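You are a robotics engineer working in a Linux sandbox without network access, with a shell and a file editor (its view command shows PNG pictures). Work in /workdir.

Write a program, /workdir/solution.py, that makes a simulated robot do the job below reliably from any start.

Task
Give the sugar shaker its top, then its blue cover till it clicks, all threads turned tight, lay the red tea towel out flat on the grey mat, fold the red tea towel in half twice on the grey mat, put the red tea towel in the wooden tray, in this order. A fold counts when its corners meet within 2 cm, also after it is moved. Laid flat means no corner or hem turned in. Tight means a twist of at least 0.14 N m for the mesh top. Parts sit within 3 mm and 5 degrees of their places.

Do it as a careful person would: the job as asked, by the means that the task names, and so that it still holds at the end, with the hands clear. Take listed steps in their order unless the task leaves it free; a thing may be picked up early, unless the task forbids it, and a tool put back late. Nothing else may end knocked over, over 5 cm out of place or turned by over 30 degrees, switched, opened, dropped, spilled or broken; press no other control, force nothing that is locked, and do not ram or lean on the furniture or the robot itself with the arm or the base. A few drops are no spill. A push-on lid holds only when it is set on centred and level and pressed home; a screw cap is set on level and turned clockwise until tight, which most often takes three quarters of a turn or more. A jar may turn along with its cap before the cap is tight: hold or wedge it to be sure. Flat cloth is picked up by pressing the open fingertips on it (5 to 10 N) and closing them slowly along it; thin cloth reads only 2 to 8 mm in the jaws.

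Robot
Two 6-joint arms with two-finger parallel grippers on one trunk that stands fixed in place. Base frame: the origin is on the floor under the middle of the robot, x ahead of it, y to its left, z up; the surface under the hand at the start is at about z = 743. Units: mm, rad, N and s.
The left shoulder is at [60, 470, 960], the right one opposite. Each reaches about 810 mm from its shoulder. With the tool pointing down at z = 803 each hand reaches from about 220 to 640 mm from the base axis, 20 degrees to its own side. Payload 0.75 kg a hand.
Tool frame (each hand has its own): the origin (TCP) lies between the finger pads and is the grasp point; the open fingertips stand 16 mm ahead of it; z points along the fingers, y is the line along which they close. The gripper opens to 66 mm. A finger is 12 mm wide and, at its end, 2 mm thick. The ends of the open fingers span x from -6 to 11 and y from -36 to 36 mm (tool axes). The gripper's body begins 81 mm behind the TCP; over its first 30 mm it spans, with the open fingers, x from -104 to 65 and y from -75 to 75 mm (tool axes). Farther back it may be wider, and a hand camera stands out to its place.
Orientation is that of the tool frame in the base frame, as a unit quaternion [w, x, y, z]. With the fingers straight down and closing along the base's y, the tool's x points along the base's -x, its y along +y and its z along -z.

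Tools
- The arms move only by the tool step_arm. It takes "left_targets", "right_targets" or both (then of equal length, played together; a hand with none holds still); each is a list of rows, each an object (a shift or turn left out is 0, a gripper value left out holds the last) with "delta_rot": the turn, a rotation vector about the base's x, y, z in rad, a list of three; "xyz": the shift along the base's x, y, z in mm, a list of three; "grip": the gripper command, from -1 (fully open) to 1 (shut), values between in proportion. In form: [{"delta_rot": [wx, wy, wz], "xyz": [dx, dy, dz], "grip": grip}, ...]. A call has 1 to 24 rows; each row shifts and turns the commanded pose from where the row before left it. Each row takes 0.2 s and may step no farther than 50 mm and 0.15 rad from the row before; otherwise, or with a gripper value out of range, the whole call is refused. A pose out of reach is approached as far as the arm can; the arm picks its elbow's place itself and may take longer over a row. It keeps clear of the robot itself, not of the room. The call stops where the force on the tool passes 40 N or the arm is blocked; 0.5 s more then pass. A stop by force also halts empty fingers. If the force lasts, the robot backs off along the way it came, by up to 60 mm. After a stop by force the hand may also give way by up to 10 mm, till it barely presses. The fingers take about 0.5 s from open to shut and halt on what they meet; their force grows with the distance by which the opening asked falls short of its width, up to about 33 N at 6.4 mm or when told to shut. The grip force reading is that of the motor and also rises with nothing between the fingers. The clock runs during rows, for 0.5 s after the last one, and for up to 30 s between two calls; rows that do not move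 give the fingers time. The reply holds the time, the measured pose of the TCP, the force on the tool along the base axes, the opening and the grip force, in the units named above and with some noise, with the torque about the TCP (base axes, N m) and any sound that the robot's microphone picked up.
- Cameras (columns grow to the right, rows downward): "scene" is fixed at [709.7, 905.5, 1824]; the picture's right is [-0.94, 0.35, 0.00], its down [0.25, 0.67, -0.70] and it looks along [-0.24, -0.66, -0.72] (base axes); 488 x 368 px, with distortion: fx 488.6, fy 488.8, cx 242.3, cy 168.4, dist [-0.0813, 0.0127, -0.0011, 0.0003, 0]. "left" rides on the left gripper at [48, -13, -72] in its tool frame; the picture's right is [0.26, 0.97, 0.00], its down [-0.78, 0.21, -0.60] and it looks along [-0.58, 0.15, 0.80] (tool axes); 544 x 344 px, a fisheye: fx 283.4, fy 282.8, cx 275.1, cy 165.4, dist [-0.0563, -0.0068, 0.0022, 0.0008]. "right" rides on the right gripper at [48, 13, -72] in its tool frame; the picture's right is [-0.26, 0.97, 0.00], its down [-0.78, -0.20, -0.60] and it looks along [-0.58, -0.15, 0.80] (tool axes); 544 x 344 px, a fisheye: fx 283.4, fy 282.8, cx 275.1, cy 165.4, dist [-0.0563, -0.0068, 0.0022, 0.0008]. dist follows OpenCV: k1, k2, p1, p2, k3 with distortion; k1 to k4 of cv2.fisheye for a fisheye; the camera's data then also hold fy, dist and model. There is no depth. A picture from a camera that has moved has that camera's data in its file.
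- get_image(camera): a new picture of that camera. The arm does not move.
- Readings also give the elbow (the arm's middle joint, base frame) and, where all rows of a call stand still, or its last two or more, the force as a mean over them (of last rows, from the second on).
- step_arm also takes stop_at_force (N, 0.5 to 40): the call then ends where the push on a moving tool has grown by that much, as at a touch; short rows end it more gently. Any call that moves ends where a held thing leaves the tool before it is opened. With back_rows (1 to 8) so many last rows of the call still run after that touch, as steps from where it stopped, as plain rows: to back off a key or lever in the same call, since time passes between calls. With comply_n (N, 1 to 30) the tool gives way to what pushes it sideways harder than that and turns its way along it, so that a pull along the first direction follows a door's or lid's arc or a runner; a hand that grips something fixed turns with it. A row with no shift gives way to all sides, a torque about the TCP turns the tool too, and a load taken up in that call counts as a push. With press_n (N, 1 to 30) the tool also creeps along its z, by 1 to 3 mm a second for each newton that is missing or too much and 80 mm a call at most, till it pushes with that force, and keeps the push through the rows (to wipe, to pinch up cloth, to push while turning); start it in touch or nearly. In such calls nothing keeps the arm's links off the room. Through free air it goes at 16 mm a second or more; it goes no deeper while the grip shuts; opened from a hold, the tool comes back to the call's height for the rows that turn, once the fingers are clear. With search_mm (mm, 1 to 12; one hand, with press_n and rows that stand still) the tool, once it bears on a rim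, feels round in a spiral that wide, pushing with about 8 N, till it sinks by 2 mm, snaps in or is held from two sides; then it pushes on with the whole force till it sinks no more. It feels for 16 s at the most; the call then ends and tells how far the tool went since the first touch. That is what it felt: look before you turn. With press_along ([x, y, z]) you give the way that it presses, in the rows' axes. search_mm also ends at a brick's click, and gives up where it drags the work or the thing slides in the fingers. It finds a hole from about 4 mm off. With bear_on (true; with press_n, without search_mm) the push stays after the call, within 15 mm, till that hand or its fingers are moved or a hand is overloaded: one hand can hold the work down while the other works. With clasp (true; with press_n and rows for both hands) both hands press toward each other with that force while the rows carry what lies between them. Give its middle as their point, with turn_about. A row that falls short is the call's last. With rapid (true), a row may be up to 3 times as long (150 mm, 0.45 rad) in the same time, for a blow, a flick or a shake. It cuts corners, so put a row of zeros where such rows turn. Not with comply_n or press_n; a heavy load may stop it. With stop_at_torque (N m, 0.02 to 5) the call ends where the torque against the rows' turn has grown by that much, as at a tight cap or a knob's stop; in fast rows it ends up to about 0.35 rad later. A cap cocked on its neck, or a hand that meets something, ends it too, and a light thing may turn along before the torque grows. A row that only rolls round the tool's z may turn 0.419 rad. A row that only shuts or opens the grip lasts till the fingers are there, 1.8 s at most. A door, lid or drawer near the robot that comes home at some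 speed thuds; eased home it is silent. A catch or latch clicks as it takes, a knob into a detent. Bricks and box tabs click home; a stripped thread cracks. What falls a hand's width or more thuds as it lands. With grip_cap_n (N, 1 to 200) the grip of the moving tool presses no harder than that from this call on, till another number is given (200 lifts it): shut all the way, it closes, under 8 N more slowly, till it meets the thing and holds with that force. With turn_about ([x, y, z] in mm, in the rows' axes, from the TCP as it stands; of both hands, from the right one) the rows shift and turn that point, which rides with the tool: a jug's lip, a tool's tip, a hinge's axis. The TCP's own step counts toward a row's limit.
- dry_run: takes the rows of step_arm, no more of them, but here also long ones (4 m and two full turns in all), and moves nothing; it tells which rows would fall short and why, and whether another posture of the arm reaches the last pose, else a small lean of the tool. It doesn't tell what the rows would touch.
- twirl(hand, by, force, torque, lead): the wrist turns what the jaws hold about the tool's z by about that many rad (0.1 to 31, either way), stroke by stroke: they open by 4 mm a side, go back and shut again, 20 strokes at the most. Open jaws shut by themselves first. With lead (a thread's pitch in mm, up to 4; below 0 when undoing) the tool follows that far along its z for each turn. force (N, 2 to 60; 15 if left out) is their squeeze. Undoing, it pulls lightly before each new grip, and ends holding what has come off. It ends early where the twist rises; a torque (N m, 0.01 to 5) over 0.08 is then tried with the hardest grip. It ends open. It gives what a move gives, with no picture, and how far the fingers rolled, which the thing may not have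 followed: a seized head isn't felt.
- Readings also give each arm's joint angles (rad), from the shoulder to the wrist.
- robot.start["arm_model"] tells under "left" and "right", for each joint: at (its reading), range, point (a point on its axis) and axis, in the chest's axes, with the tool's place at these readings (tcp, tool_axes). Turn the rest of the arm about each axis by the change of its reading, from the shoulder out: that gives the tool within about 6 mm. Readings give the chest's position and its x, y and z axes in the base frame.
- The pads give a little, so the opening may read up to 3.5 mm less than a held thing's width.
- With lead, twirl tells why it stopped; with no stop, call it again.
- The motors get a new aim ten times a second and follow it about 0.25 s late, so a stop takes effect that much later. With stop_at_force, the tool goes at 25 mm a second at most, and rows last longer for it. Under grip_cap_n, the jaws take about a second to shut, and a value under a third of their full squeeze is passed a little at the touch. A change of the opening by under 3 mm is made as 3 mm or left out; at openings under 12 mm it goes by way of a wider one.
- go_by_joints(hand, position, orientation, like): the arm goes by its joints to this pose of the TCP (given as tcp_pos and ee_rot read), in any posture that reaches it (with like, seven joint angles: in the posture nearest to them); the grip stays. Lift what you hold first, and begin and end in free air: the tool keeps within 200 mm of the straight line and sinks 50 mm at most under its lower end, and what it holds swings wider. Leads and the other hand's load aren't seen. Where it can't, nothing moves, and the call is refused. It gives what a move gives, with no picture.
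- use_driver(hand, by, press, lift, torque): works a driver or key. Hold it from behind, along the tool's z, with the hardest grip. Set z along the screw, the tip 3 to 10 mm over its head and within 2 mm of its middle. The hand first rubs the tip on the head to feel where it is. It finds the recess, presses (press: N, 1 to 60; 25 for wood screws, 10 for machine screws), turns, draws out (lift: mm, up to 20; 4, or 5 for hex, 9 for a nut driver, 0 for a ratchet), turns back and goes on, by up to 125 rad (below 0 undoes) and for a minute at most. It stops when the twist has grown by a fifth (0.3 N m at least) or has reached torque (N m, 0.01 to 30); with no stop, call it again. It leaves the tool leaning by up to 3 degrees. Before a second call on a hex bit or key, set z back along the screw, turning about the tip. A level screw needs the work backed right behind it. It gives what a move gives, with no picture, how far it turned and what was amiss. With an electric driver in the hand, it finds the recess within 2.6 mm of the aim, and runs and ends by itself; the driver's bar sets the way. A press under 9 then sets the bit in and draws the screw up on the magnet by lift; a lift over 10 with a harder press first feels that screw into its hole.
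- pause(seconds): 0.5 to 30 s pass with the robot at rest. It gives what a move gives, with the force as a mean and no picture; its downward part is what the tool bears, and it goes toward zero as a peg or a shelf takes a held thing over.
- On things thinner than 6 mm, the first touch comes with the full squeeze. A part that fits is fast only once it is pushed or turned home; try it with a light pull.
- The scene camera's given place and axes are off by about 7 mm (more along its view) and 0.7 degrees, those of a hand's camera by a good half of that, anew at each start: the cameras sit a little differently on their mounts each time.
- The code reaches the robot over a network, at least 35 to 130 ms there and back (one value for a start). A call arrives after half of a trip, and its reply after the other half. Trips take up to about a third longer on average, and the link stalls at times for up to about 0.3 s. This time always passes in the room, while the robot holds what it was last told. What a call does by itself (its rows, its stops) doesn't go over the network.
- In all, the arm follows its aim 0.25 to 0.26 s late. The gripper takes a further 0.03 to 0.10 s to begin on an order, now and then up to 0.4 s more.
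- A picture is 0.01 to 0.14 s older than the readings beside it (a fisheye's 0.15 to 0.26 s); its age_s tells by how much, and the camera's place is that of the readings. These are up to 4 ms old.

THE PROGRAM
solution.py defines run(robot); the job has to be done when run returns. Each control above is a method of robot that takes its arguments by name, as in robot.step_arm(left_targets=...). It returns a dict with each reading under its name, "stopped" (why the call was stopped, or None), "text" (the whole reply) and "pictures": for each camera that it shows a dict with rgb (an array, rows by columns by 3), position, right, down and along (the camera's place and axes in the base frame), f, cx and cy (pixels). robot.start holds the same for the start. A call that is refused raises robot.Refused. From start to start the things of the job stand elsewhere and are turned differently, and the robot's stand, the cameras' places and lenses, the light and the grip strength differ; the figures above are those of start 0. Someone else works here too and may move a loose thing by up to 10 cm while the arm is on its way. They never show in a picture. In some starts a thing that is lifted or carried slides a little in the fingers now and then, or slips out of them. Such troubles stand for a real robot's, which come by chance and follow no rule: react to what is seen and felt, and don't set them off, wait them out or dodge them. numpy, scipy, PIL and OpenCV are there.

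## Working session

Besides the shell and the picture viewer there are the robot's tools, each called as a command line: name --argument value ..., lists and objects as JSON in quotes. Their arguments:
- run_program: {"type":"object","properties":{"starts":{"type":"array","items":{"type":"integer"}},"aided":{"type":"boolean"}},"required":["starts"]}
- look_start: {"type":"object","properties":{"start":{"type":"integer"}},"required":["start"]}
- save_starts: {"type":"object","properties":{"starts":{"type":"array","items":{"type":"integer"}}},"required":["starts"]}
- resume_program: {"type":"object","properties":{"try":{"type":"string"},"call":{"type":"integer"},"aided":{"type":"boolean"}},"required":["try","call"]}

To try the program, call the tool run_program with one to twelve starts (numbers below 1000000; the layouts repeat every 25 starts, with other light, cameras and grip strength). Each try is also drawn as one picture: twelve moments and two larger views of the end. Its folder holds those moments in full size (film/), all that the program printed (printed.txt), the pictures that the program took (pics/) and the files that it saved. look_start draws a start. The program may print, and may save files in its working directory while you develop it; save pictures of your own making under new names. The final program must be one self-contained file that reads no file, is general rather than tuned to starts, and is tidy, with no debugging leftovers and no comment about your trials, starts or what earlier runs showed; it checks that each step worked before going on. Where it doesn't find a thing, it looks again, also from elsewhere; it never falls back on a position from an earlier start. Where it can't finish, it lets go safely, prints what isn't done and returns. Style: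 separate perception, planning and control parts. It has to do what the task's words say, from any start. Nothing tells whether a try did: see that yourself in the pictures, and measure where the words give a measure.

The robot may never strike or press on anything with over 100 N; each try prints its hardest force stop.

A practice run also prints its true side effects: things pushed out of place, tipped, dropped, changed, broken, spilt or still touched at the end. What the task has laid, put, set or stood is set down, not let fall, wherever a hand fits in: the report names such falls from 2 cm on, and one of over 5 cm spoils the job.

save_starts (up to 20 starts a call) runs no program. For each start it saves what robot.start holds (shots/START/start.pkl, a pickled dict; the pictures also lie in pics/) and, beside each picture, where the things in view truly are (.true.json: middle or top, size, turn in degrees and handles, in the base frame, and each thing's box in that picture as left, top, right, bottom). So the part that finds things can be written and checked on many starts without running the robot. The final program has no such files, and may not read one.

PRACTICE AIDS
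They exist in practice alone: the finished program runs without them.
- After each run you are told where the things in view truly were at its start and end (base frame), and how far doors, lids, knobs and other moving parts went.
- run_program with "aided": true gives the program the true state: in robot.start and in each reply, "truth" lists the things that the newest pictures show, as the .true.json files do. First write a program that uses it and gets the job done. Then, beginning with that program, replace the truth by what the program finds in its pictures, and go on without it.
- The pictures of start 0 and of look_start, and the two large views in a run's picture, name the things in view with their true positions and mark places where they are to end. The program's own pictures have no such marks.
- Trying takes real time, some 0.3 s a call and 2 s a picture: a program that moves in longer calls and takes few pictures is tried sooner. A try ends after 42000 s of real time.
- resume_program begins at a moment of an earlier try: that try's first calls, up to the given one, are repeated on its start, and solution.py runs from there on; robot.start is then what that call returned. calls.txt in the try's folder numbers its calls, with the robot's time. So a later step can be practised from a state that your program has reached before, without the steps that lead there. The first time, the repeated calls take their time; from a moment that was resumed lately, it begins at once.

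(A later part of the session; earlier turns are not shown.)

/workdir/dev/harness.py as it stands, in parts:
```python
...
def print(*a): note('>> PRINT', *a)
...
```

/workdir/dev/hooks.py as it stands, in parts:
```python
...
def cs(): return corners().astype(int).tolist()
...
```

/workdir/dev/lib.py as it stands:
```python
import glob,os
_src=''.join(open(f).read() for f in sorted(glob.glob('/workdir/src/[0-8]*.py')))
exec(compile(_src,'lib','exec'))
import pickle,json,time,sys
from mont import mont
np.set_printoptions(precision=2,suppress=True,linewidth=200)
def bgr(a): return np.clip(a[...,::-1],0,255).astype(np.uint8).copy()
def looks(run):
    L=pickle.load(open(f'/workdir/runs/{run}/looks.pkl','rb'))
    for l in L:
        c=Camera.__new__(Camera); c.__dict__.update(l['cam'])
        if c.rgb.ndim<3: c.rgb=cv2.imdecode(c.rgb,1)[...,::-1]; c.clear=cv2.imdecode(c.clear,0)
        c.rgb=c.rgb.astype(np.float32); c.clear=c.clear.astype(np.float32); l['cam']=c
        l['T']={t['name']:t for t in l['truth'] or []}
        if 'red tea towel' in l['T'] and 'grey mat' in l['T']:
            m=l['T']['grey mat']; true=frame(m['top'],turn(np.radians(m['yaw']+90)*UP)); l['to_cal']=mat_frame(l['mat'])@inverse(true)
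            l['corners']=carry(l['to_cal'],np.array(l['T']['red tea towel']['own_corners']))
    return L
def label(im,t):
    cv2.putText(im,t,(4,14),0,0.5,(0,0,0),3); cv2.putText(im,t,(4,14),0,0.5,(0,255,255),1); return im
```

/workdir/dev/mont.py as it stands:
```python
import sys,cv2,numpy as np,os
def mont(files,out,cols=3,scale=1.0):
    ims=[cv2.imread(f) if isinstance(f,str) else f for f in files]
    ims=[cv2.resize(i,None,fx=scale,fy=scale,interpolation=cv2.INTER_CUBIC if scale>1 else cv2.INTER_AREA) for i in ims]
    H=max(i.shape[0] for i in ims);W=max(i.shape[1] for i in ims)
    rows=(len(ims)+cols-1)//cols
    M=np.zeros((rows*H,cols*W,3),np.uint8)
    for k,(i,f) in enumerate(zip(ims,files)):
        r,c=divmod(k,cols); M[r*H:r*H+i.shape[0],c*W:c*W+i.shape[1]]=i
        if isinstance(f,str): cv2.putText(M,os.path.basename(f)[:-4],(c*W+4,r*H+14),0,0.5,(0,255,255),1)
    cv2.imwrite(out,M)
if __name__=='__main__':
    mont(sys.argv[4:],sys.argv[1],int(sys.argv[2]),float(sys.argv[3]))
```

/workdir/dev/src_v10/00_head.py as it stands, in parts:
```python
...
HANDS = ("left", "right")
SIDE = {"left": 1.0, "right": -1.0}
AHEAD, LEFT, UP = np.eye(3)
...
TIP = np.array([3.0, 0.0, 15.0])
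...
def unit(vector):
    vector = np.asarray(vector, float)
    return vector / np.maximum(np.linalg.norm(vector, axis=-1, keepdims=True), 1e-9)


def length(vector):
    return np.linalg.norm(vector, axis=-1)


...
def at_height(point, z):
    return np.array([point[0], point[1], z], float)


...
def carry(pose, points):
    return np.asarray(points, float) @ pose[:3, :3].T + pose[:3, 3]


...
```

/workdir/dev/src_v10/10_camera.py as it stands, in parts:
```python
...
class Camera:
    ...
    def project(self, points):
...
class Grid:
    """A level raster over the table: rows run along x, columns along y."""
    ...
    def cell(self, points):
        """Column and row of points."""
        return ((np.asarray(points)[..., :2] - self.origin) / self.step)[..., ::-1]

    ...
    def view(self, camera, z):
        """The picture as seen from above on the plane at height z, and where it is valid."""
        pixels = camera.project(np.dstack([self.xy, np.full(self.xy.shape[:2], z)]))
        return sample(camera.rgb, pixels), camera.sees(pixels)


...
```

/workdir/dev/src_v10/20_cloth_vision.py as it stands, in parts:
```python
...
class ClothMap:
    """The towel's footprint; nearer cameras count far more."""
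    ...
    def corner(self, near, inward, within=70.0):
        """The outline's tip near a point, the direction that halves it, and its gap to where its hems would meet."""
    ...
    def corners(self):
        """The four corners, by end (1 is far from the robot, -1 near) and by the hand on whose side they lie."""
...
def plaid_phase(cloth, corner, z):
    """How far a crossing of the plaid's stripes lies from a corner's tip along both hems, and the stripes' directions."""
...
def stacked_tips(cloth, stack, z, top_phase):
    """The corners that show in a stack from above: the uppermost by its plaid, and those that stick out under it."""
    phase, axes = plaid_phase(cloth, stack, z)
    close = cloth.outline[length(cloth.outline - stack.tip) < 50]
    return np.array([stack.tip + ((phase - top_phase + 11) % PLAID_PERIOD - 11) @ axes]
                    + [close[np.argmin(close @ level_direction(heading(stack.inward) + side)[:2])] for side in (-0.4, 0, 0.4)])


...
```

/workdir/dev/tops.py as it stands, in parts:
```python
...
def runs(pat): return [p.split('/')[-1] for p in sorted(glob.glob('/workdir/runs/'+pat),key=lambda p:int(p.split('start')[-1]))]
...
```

View /workdir/view/a.png

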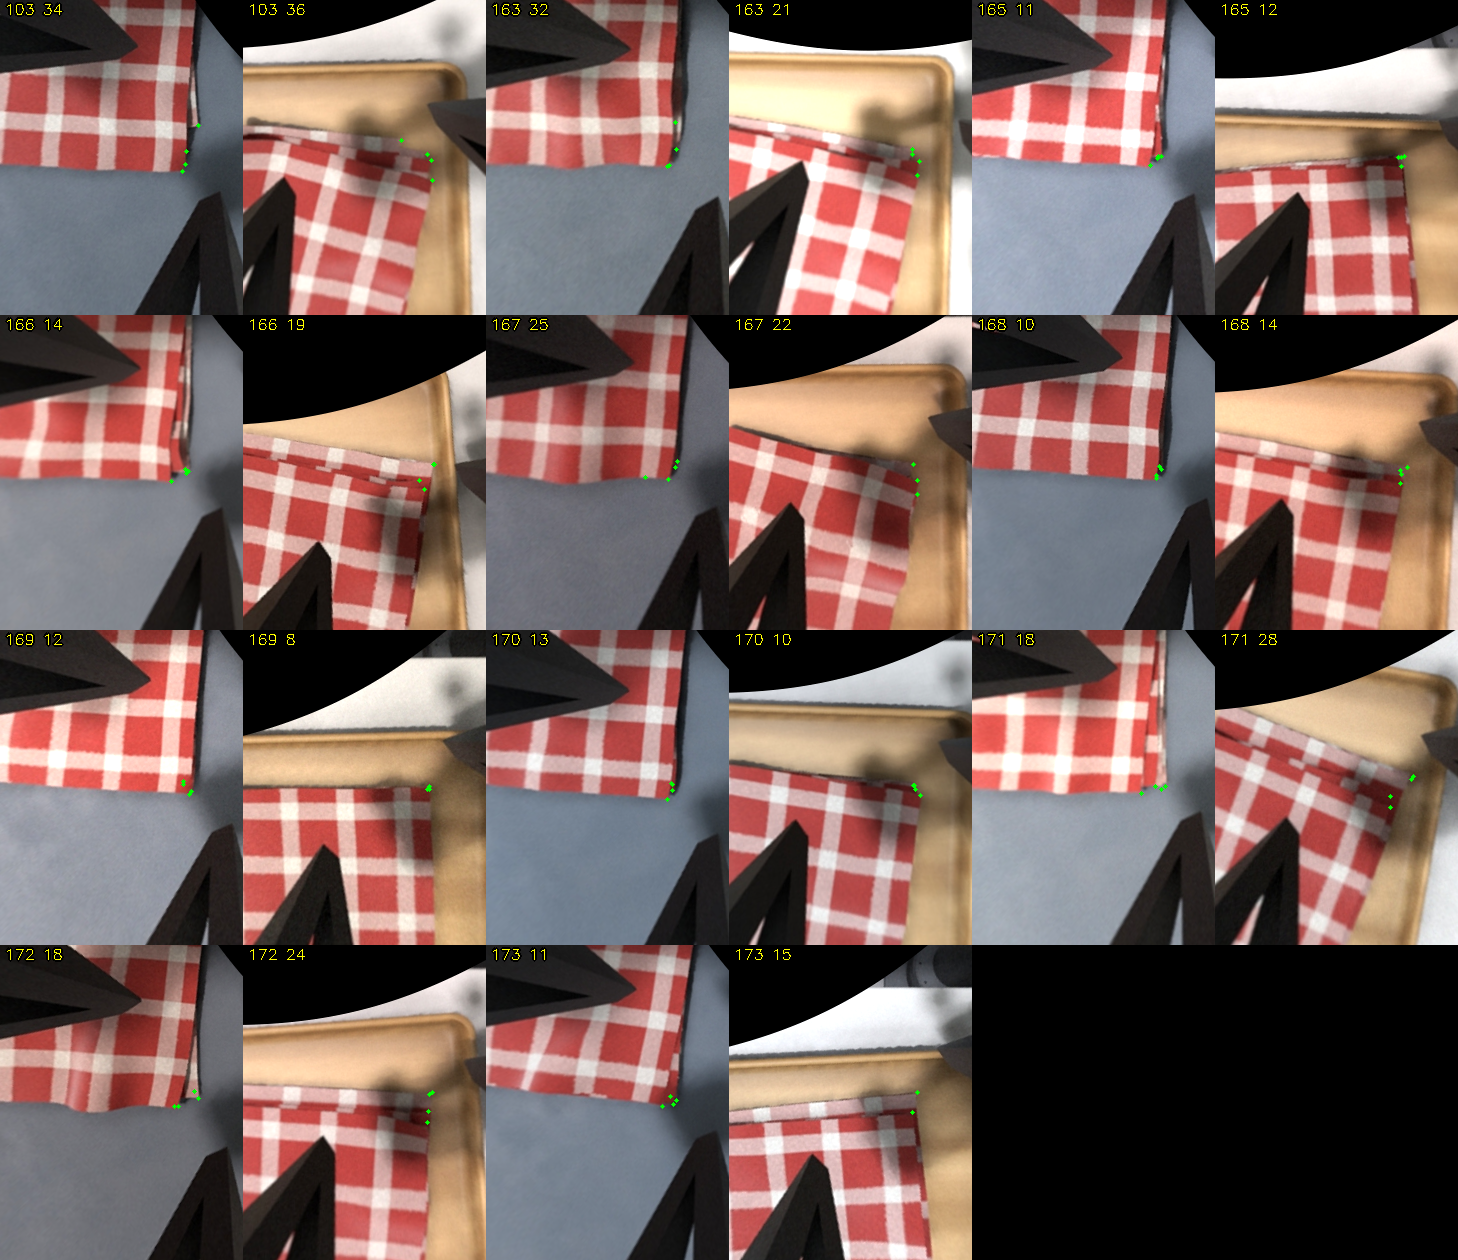

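```bash
cd /workdir/dev && cat > stripstat.py <<'EOF'
import re,glob,sys,numpy as np
np.set_printoptions(precision=0,suppress=True,linewidth=200)
rows=[]
for f in sorted(sum([glob.glob(f'/workdir/runs/{r}_*/log.txt') for r in sys.argv[1:]],[])):
    flat=None; face='?'; fl=None
    for l in open(f):
        if '>>' not in l: continue
        m=re.search(r"flaps (\{.*\})",l)
        if m: fl=eval(m.group(1)); face='A' if fl['left']>fl['right'] else 'B'
        m=re.search(r'TRUE (\[\[.*?\]\])',l)
        if not m: continue
        c=np.array(eval(m.group(1)),float)
        if 'SURVEY miss' in l: flat=c; fline=l
        if 'STRIP' in l and flat is not None:
            d=flat-flat.mean(0); ix={(e,s):np.argmax(d[:,0]*e/280+d[:,1]*s/410) for e in(1,-1) for s in (1,-1)}
            off=[(c[ix[-1,s]]-c[ix[1,s]])[:2] for s in (1,-1)]
            sh=[np.linalg.norm(flat[ix[-1,s]]-flat[ix[1,s]]) for s in (1,-1)]
            strip=(off,sh)
        if 'pin_end' in l and flat is not None:
            off2=[(c[ix[-1,s]]-c[ix[1,s]])[:2] for s in (1,-1)]
            print(f"{f.split('/')[-2][:3]}/{f.split('/')[-2][9:]:3s}",face,ix[1,1],'near-far L',off[0],off2[0],'R',off[1],off2[1],'short',np.array(sh), re.search(r'miss.*?\]',fline).group(0))
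EOF
python3 stripstat.py 060 061 062 063 064 065
```

```text
060/100 B 3 near-far L [13. 12.] [12. 12.] R [-4. -4.] [-4. -4.] short [276. 287.] miss 7 dent 6 [8, 4, 3, 3]
060/101 A 2 near-far L [-3. -1.] [-4.  0.] R [-9. -1.] [-8. -1.] short [285. 286.] miss 4 dent 3 [6, 4, 5, 4]
060/106 A 1 near-far L [-3.  2.] [-1.  1.] R [-5.  3.] [-5.  3.] short [284. 286.] miss 6 dent 8 [1, 5, 1, 1]
060/107 A 2 near-far L [-4.  2.] [-5.  2.] R [-3.  1.] [-4.  1.] short [275. 283.] miss 5 dent 6 [4, 2, 5, 3]
060/108 A 2 near-far L [-4.  3.] [-5.  4.] R [-2.  2.] [-2.  2.] short [283. 282.] miss 5 dent 7 [4, 4, 5, 3]
060/111 B 3 near-far L [-4.  0.] [-4. -1.] R [-1. -2.] [-2. -2.] short [282. 284.] miss 5 dent 9 [4, 9, 4, 4]
060/113 B 3 near-far L [-2.  0.] [-2. -1.] R [-4.  3.] [-3.  2.] short [279. 284.] miss 4 dent 10 [5, 2, 4, 1]
060/123 A 2 near-far L [-2. -4.] [-2. -4.] R [-7. -3.] [-6. -3.] short [281. 279.] miss 7 dent 9 [7, 5, 5, 5]
062/12  A 3 near-far L [-4. -2.] [-3. -2.] R [-81.  37.] [-80.  37.] short [276. 286.] miss 5 dent 9 [10, 4, 0, 4]
062/126 B 2 near-far L [-18. -19.] [-19. -18.] R [-16.   3.] [-16.   3.] short [281. 283.] miss 4 dent 5 [5, 3, 9, 1]
062/135 A 3 near-far L [-1.  1.] [-1.  1.] R [-5. -3.] [-5. -3.] short [282. 285.] miss 5 dent 7 [6, 3, 2, 2]
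062/136 A 3 near-far L [ 0. -1.] [ 1. -1.] R [-19.  18.] [-19.  18.] short [280. 283.] miss 7 dent 7 [4, 6, 7, 3]
062/137 B 2 near-far L [-36.   4.] [-36.   4.] R [-41.   6.] [-42.   6.] short [283. 282.] miss 5 dent 6 [5, 6, 8, 3]
062/138 A 3 near-far L [ 2. -1.] [ 1. -2.] R [-3. -5.] [-2. -5.] short [283. 283.] miss 5 dent 6 [9, 5, 1, 2]
062/16  B 2 near-far L [-3.  2.] [-2.  2.] R [-3.  0.] [-3.  0.] short [283. 276.] miss 7 dent 9 [5, 1, 0, 2]
062/21  A 3 near-far L [ 0. -1.] [-1. -1.] R [-3. -3.] [-3. -2.] short [285. 284.] miss 3 dent 3 [6, 4, 4, 1]
063/139 A 2 near-far L [-3. -2.] [-3. -2.] R [-7. -2.] [-7. -2.] short [278. 283.] miss 3 dent 5 [1, 4, 6, 3]
063/140 A 2 near-far L [-2.  2.] [-1.  2.] R [-6.  0.] [-6.  0.] short [281. 286.] miss 5 dent 4 [4, 5, 6, 2]
063/141 A 2 near-far L [-4. -3.] [-4. -3.] R [-3. -4.] [-3. -4.] short [278. 281.] miss 5 dent 7 [4, 5, 4, 2]
063/142 B 3 near-far L [ 4. -4.] [ 5. -4.] R [-4. -4.] [-4. -4.] short [282. 284.] miss 3 dent 7 [7, 5, 1, 2]
063/143 B 3 near-far L [0. 0.] [ 0. -1.] R [-8. -1.] [-8. -1.] short [285. 284.] miss 4 dent 4 [5, 2, 3, 1]
063/144 B 3 near-far L [-3.  1.] [-3.  1.] R [-8.  2.] [-8.  1.] short [276. 270.] miss 6 dent 9 [3, 1, 3, 3]
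063/145 A 2 near-far L [-1. -2.] [ 0. -3.] R [-6. -3.] [-6. -3.] short [279. 282.] miss 2 dent 4 [5, 6, 4, 2]
063/146 B 3 near-far L [-1.  2.] [-3.  2.] R [-6.  3.] [-6.  3.] short [276. 276.] miss 6 dent 8 [3, 3, 2, 3]
063/147 A 2 near-far L [ 1. -1.] [ 1. -2.] R [-3. -6.] [-3. -6.] short [276. 275.] miss 4 dent 5 [7, 6, 2, 1]
063/148 B 3 near-far L [-3.  1.] [-2.  0.] R [-8.  6.] [-8.  6.] short [281. 280.] miss 5 dent 6 [2, 5, 8, 2]
063/149 A 2 near-far L [ 0. -2.] [-2. -1.] R [-7.  1.] [-7.  1.] short [284. 279.] miss 4 dent 5 [1, 4, 4, 1]
063/150 B 3 near-far L [-3.  2.] [-4.  1.] R [0. 3.] [1. 4.] short [272. 275.] miss 5 dent 7 [5, 4, 5, 4]
064/151 B 3 near-far L [-3.  1.] [-2. -2.] R [-27.  22.] [-27.  22.] short [286. 282.] miss 7 dent 8 [5, 3, 5, 3]
064/152 A 2 near-far L [-5.  0.] [-5.  2.] R [-6.  2.] [-6.  2.] short [284. 283.] miss 3 dent 4 [4, 3, 4, 5]
064/153 B 3 near-far L [ 3. -2.] [4. 0.] R [-4. -4.] [-4. -4.] short [282. 284.] miss 6 dent 7 [9, 3, 2, 1]
064/154 A 2 near-far L [-2.  1.] [-2.  1.] R [-2. -1.] [-2. -1.] short [282. 286.] miss 5 dent 3 [6, 3, 5, 1]
064/155 A 2 near-far L [-5.  1.] [-5.  2.] R [-5.  3.] [-5.  3.] short [286. 280.] miss 5 dent 5 [2, 2, 4, 1]
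064/157 B 3 near-far L [ 0. -1.] [-1. -1.] R [-2. -3.] [-2. -2.] short [287. 284.] miss 5 dent 4 [6, 3, 2, 3]
064/158 B 3 near-far L [-2.  0.] [-2.  0.] R [-4. -1.] [-4.  0.] short [285. 286.] miss 4 dent 4 [4, 0, 2, 2]
064/159 B 3 near-far L [-1. -1.] [-2. -1.] R [-6.  0.] [-6.  0.] short [279. 286.] miss 3 dent 9 [6, 4, 4, 3]
064/160 A 2 near-far L [-4.  2.] [-4.  3.] R [-6.  2.] [-6.  2.] short [285. 285.] miss 5 dent 5 [4, 3, 5, 2]
064/162 B 3 near-far L [-2. -3.] [-1. -4.] R [-9.  3.] [-10.   2.] short [285. 284.] miss 3 dent 6 [6, 3, 1, 3]
065/103 A 2 near-far L [20. -8.] [18. -6.] R [-8. -5.] [-8. -5.] short [284. 283.] miss 3 dent 5 [1, 4, 8, 2]
065/163 A 2 near-far L [-19.   0.] [-19.   0.] R [-4. -1.] [-3. -1.] short [278. 273.] miss 7 dent 8 [7, 4, 3, 5]
065/165 B 3 near-far L [2. 1.] [1. 1.] R [-3. -4.] [-3. -4.] short [277. 286.] miss 6 dent 7 [5, 3, 1, 6]
065/166 A 3 near-far L [-2.  2.] [-2.  1.] R [-1.  0.] [-1.  0.] short [278. 266.] miss 7 dent 8 [2, 4, 3, 3]
065/167 A 2 near-far L [-3.  1.] [-4. -1.] R [-6. -1.] [-6. -1.] short [285. 280.] miss 5 dent 7 [1, 3, 0, 4]
065/168 B 2 near-far L [1. 1.] [0. 2.] R [-3. -1.] [-3. -1.] short [284. 284.] miss 2 dent 2 [5, 2, 3, 3]
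065/169 B 3 near-far L [-1. -1.] [-1. -1.] R [-8. -1.] [-8. -1.] short [278. 285.] miss 5 dent 7 [3, 1, 2, 1]
065/170 B 3 near-far L [-2.  1.] [-2.  0.] R [-2. -1.] [-2. -1.] short [285. 284.] miss 4 dent 4 [6, 2, 1, 3]
065/171 B 3 near-far L [-2.  3.] [-2.  4.] R [-4.  2.] [-4.  1.] short [276. 274.] miss 4 dent 8 [4, 1, 3, 1]
065/172 A 2 near-far L [-6. -3.] [-7. -3.] R [-5.  0.] [-5.  0.] short [274. 277.] miss 6 dent 10 [3, 5, 3, 6]
065/173 B 3 near-far L [-3. -2.] [-2. -3.] R [-10.   2.] [-9.  2.] short [287. 285.] miss 3 dent 3 [4, 3, 2, 5]
```

```bash
cd /workdir/dev && cat > v43.py <<'EOF'
from lib import *
ims=[]
for a in sys.argv[1:]:
    run,side=a.split(':'); s=SIDE[side]
    L=looks(run)
    i=[i for i,l in enumerate(L) if l['tag']=='pin_end'][0]
    g=[k for k in L[:i] if k['tag']=='survey'][-4:]
    flat=g[-1]['corners']; d=flat-flat.mean(0)
    for e in (1,-1):
        j=np.argmax(d[:,0]*e/280+d[:,1]*s/410); m=flat[j]
        l=min(g,key=lambda l: length(l['cam'].position-m))
        G=Grid((m[0]-70-20*e,m[0]+70-20*e,m[1]-70-20*s,m[1]+70-20*s),0.55); im=bgr(G.view(l['cam'],745)[0]*1.15)
        cv2.circle(im,tuple(G.cell(m[None])[0].round().astype(int)),2,(0,255,0),-1)
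        ims.append(label(im,f"{run[-3:]} {side} {'far' if e>0 else 'near'} z{m[2]-743:.0f}"))
    st=[k for k in L[:i+1] if k['tag']=='strip'][-1]; pn=[k for k in L[i:] if k['tag']=='pin'][0]
    for l in (st,L[i],pn):
        c=l['corners']; c=c[np.argsort(-s*c[:,1])[:2]]; u=l['cam'].project(c); r=30 if l is st else 64
        x,y=u.mean(0); k=254/(2*r); im=cv2.warpAffine(bgr(l['cam'].rgb*1.15),np.array([[k,0,-k*(x-r)],[0,k,-k*(y-r)]]),(254,254),flags=cv2.INTER_CUBIC)
        for p in u: cv2.circle(im,tuple(((p-[x-r,y-r])*k).round().astype(int)),2,(0,255,0),-1)
        ims.append(label(im,f"{l['tag']} {(c[:,2]-743).round()}"))
ims=[cv2.resize(i,(254,254)) for i in ims]
mont(ims,'/workdir/view/a.png',5,1.0)
EOF
python3 v43.py 065_start103:left 065_start163:left 060_start100:left 062_start126:left 064_start151:right
```

```text
Traceback (most recent call last):
  File "/workdir/dev/v43.py", line 5, in <module>
    L=looks(run)
  File "/workdir/dev/lib.py", line 9, in looks
    L=pickle.load(open(f'/workdir/runs/{run}/looks.pkl','rb'))
                  ~~~~^^^^^^^^^^^^^^^^^^^^^^^^^^^^^^^^^^^^^^^
FileNotFoundError: [Errno 2] No such file or directory: '/workdir/runs/060_start100/looks.pkl'
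```

View /workdir/view/a.png

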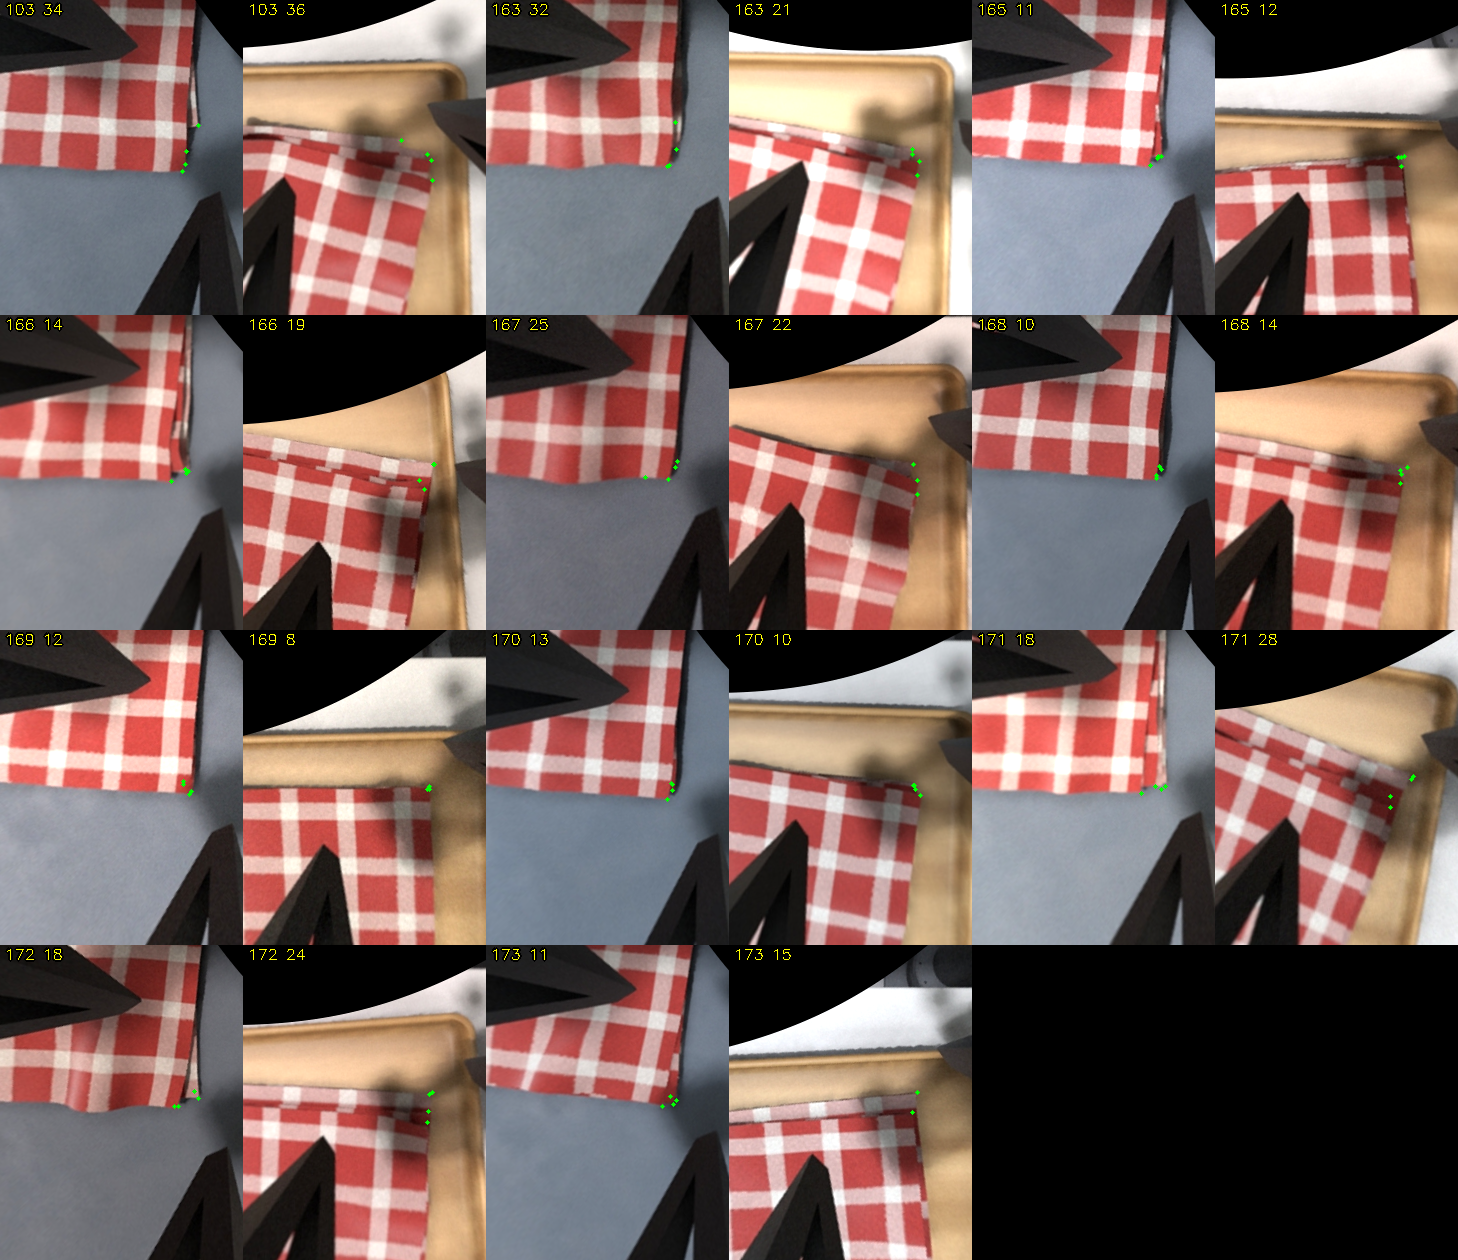

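```bash
cd /workdir/dev && python3 v43.py 065_start103:left 065_start163:left 062_start126:left 064_start151:right 065_start167:left
```

```text
(no output)
```

View /workdir/view/a.png

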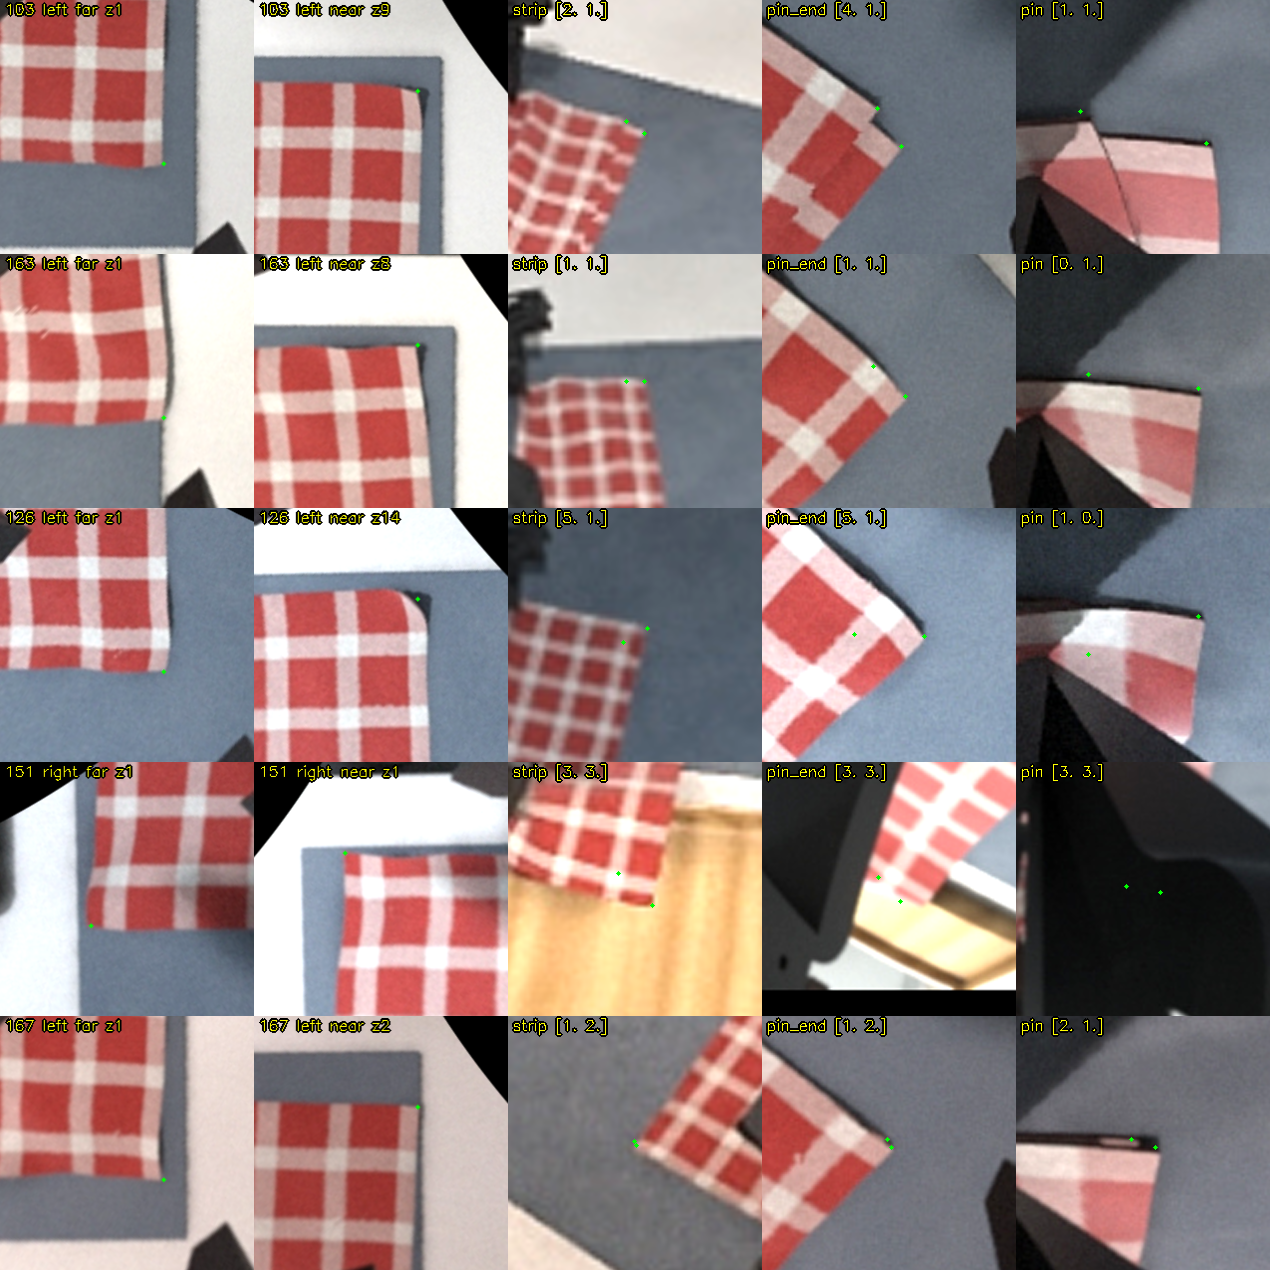

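```bash
cd /workdir/dev && cat > v44.py <<'EOF'
from lib import *
from tops import runs
np.set_printoptions(precision=0,suppress=True,linewidth=200)
for run in sum([runs(p) for p in sys.argv[1:]],[]):
    try: L=looks(run)
    except FileNotFoundError: continue
    for i,l in enumerate(L):
        if l['tag']!='pin_end': continue
        g=[k for k in L[:i] if k['tag']=='survey'][-4:]; cl=ClothMap([k['cam'] for k in g]); cs=cl.corners()
        flat=g[-1]['corners']; d=flat-flat.mean(0); ix={(e,s):np.argmax(d[:,0]*e/280+d[:,1]*s/410) for e in(1,-1) for s in (1,-1)}
        ph=plaid_phase(cl,cs[1,'left'],745)[0]
        st=[k for k in L[:i] if k['tag']=='strip'][-1]; tl,tr=[carry(st['poses'][h],TIP) for h in HANDS]
        along=unit(at_height(tl-tr,0)); across=np.cross(along,UP); R=np.array([across,along])[:,:2].T
        c=l['corners']; cloth=ClothMap([l['cam']]); 
        try:
            k=cloth.corner(c[ix[1,1]],-across-along); n=cloth.corner(tl-22*across+13*along,across-along)
        except Failure: print(run,'x'); continue
        t=stacked_tips(cloth,k,746,ph)
        print(run[2:3],run[9:].ljust(3),'true',((c[ix[-1,1]]-c[ix[1,1]])[:2]@R),'tip-grip',(k.tip-tl[:2])@R,'top-grip',(t[0]-tl[:2])@R,'top-crease',(t[0]-n.tip)@R,'trueTop-grip',(c[ix[1,1]]-tl)[:2]@R,'R true',((c[ix[-1,-1]]-c[ix[1,-1]])[:2]@R),(c[ix[1,-1]]-tr)[:2]@R,'w',st['opening']['left'],st['opening']['right'])
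EOF
python3 v44.py '062*' '063*' '064*' '065*'
```

```text
2 12  true [-4. -2.] tip-grip [123.   8.] top-grip [121.  11.] top-crease [136.   7.] trueTop-grip [125.  10.] R true [-80.  37.] [115. -13.] w 2.0 2.6
2 16  true [-3.  2.] tip-grip [121.  18.] top-grip [124.  17.] top-crease [136.   7.] trueTop-grip [124.  19.] R true [-3.  0.] [125. -17.] w 2.5 2.5
2 21  true [ 0. -1.] tip-grip [123.  15.] top-grip [124.   9.] top-crease [139.  -5.] trueTop-grip [126.  17.] R true [-3. -2.] [125. -16.] w 2.3 2.7
2 126 true [-18. -18.] tip-grip [124.   9.] top-grip [126.   8.] top-crease [140.   3.] trueTop-grip [125.  12.] R true [-15.   3.] [115.  -3.] w 2.5 2.2
2 135 true [-1.  1.] tip-grip [122.  16.] top-grip [120.  20.] top-crease [136.   9.] trueTop-grip [123.  17.] R true [-5. -3.] [125. -13.] w 2.6 2.2
2 136 true [ 1. -1.] tip-grip [124.  13.] top-grip [121.  22.] top-crease [134.  13.] trueTop-grip [125.  16.] R true [-19.  18.] [124. -20.] w 2.4 2.4
2 137 true [-36.   5.] tip-grip [123.   4.] top-grip [122.   6.] top-crease [131.  -2.] trueTop-grip [126.   5.] R true [-43.   6.] [115. -14.] w 2.7 2.7
2 138 true [ 2. -2.] tip-grip [124.  14.] top-grip [121.  21.] top-crease [135.   9.] trueTop-grip [122.  19.] R true [-3. -5.] [123. -16.] w 2.3 2.7
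3 139 true [-3. -2.] tip-grip [125.  15.] top-grip [124.  17.] top-crease [132.  10.] trueTop-grip [125.  17.] R true [-7. -2.] [126. -14.] w 3.0 2.7
3 140 true [-2.  2.] tip-grip [123.  14.] top-grip [125.  14.] top-crease [136.   7.] trueTop-grip [125.  15.] R true [-6.  0.] [126. -16.] w 2.4 2.4
3 141 true [-4. -3.] tip-grip [125.  16.] top-grip [126.  17.] top-crease [133.   8.] trueTop-grip [125.  19.] R true [-3. -4.] [124. -14.] w 2.2 2.2
3 142 true [ 4. -4.] tip-grip [120.  13.] top-grip [117.  16.] top-crease [131.   4.] trueTop-grip [121.  15.] R true [-4. -4.] [125. -13.] w 2.4 2.5
3 143 true [-1. -0.] tip-grip [125.  15.] top-grip [124.  17.] top-crease [137.   7.] trueTop-grip [125.  18.] R true [-8. -1.] [127. -16.] w 2.3 2.6
3 144 true [-2.  2.] tip-grip [124.  11.] top-grip [120.  14.] top-crease [134.   3.] trueTop-grip [127.  11.] R true [-8.  2.] [116. -12.] w 2.5 2.2
3 145 true [-0. -2.] tip-grip [123.  16.] top-grip [123.  12.] top-crease [133.   5.] trueTop-grip [123.  17.] R true [-6. -3.] [127. -11.] w 2.5 2.1
3 146 true [-2.  2.] tip-grip [123.  22.] top-grip [123.  22.] top-crease [141.  19.] trueTop-grip [127.  23.] R true [-6.  3.] [126. -16.] w 2.5 2.0
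3 147 true [ 1. -2.] tip-grip [122.  14.] top-grip [117.  20.] top-crease [128.  13.] trueTop-grip [122.  17.] R true [-3. -6.] [124. -13.] w 2.6 2.3
3 148 true [-4.  1.] tip-grip [123.   9.] top-grip [124.   9.] top-crease [139.   0.] trueTop-grip [127.   9.] R true [-8.  6.] [112. -14.] w 2.2 2.2
3 149 true [-1. -2.] tip-grip [124.   6.] top-grip [124.   6.] top-crease [133.  -1.] trueTop-grip [125.   9.] R true [-7.  1.] [114. -11.] w 2.4 2.9
3 150 true [-3.  2.] tip-grip [123.  13.] top-grip [123.  10.] top-crease [138.   1.] trueTop-grip [125.  13.] R true [1. 4.] [121. -19.] w 2.4 2.4
4 151 true [-3.  1.] tip-grip [124.   5.] top-grip [121.  16.] top-crease [138.   7.] trueTop-grip [126.   6.] R true [-27.  23.] [113. -16.] w 2.4 2.4
4 152 true [-4.  1.] tip-grip [123.  16.] top-grip [123.  15.] top-crease [133.   8.] trueTop-grip [124.  17.] R true [-6.  2.] [125. -13.] w 2.2 2.2
4 153 true [ 2. -2.] tip-grip [124.  18.] top-grip [122.  22.] top-crease [137.   9.] trueTop-grip [123.  20.] R true [-4. -4.] [125. -15.] w 2.3 2.9
4 154 true [-2.  1.] tip-grip [121.  14.] top-grip [121.  13.] top-crease [132.   7.] trueTop-grip [124.  15.] R true [-2. -1.] [124. -13.] w 2.4 2.4
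4 155 true [-5.  1.] tip-grip [124.  15.] top-grip [128.  13.] top-crease [138.   7.] trueTop-grip [127.  17.] R true [-5.  3.] [123. -17.] w 2.4 2.4
4 157 true [-1. -1.] tip-grip [125.  16.] top-grip [127.  16.] top-crease [142.   7.] trueTop-grip [127.  17.] R true [-2. -2.] [124. -15.] w 2.6 3.0
4 158 true [-2.  0.] tip-grip [125.  14.] top-grip [127.  10.] top-crease [143.   3.] trueTop-grip [126.  15.] R true [-4.  0.] [125. -17.] w 2.4 2.4
4 159 true [-2. -1.] tip-grip [124.  16.] top-grip [123.  18.] top-crease [136.   7.] trueTop-grip [125.  18.] R true [-6. -0.] [126. -17.] w 2.4 2.2
4 160 true [-4.  2.] tip-grip [123.  15.] top-grip [124.  14.] top-crease [135.   8.] trueTop-grip [126.  15.] R true [-6.  2.] [124. -19.] w 2.4 2.4
4 162 true [-2. -4.] tip-grip [126.  10.] top-grip [128.   6.] top-crease [142.  -4.] trueTop-grip [127.  12.] R true [-10.   2.] [116. -14.] w 2.6 2.6
5 103 true [17. -5.] tip-grip [115.  18.] top-grip [104. -12.] top-crease [124. -14.] trueTop-grip [100.  25.] R true [-8. -5.] [126.  -9.] w 2.4 2.4
5 163 true [-18.   0.] tip-grip [119.  17.] top-grip [118.  15.] top-crease [126.   2.] trueTop-grip [121.  19.] R true [-4. -1.] [124. -16.] w 2.5 2.5
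5 165 true [2. 1.] tip-grip [122.  14.] top-grip [122.  16.] top-crease [136.   3.] trueTop-grip [122.  14.] R true [-4. -4.] [125. -17.] w 2.5 2.2
5 166 true [-1.  2.] tip-grip [121.  21.] top-grip [125.  14.] top-crease [141.   2.] trueTop-grip [122.  22.] R true [-2.  0.] [122. -16.] w 2.3 2.0
5 167 true [-3.  1.] tip-grip [123.  16.] top-grip [124.  16.] top-crease [131.   4.] trueTop-grip [125.  17.] R true [-6.  0.] [124. -14.] w 2.5 2.5
5 168 true [1. 2.] tip-grip [123.  19.] top-grip [125.  16.] top-crease [138.   9.] trueTop-grip [123.  19.] R true [-3. -2.] [126. -14.] w 2.7 2.5
5 169 true [-1.  0.] tip-grip [125.   7.] top-grip [123.  11.] top-crease [138.   4.] trueTop-grip [126.   8.] R true [-9. -1.] [116. -13.] w 2.1 2.6
5 170 true [-2.  1.] tip-grip [126.  10.] top-grip [127.   4.] top-crease [140.  -6.] trueTop-grip [127.  12.] R true [-2. -1.] [125. -14.] w 2.4 2.7
5 171 true [-2.  4.] tip-grip [124.  18.] top-grip [127.  15.] top-crease [144.  10.] trueTop-grip [127.  17.] R true [-4.  2.] [123. -18.] w 2.8 2.8
5 172 true [-6. -2.] tip-grip [125.  17.] top-grip [126.  20.] top-crease [135.  17.] trueTop-grip [126.  19.] R true [-5.  0.] [123. -17.] w 2.4 2.4
5 173 true [-2. -2.] tip-grip [126.  11.] top-grip [124.   7.] top-crease [139.  -7.] trueTop-grip [127.  13.] R true [-10.   2.] [115.  -7.] w 2.4 2.2
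```

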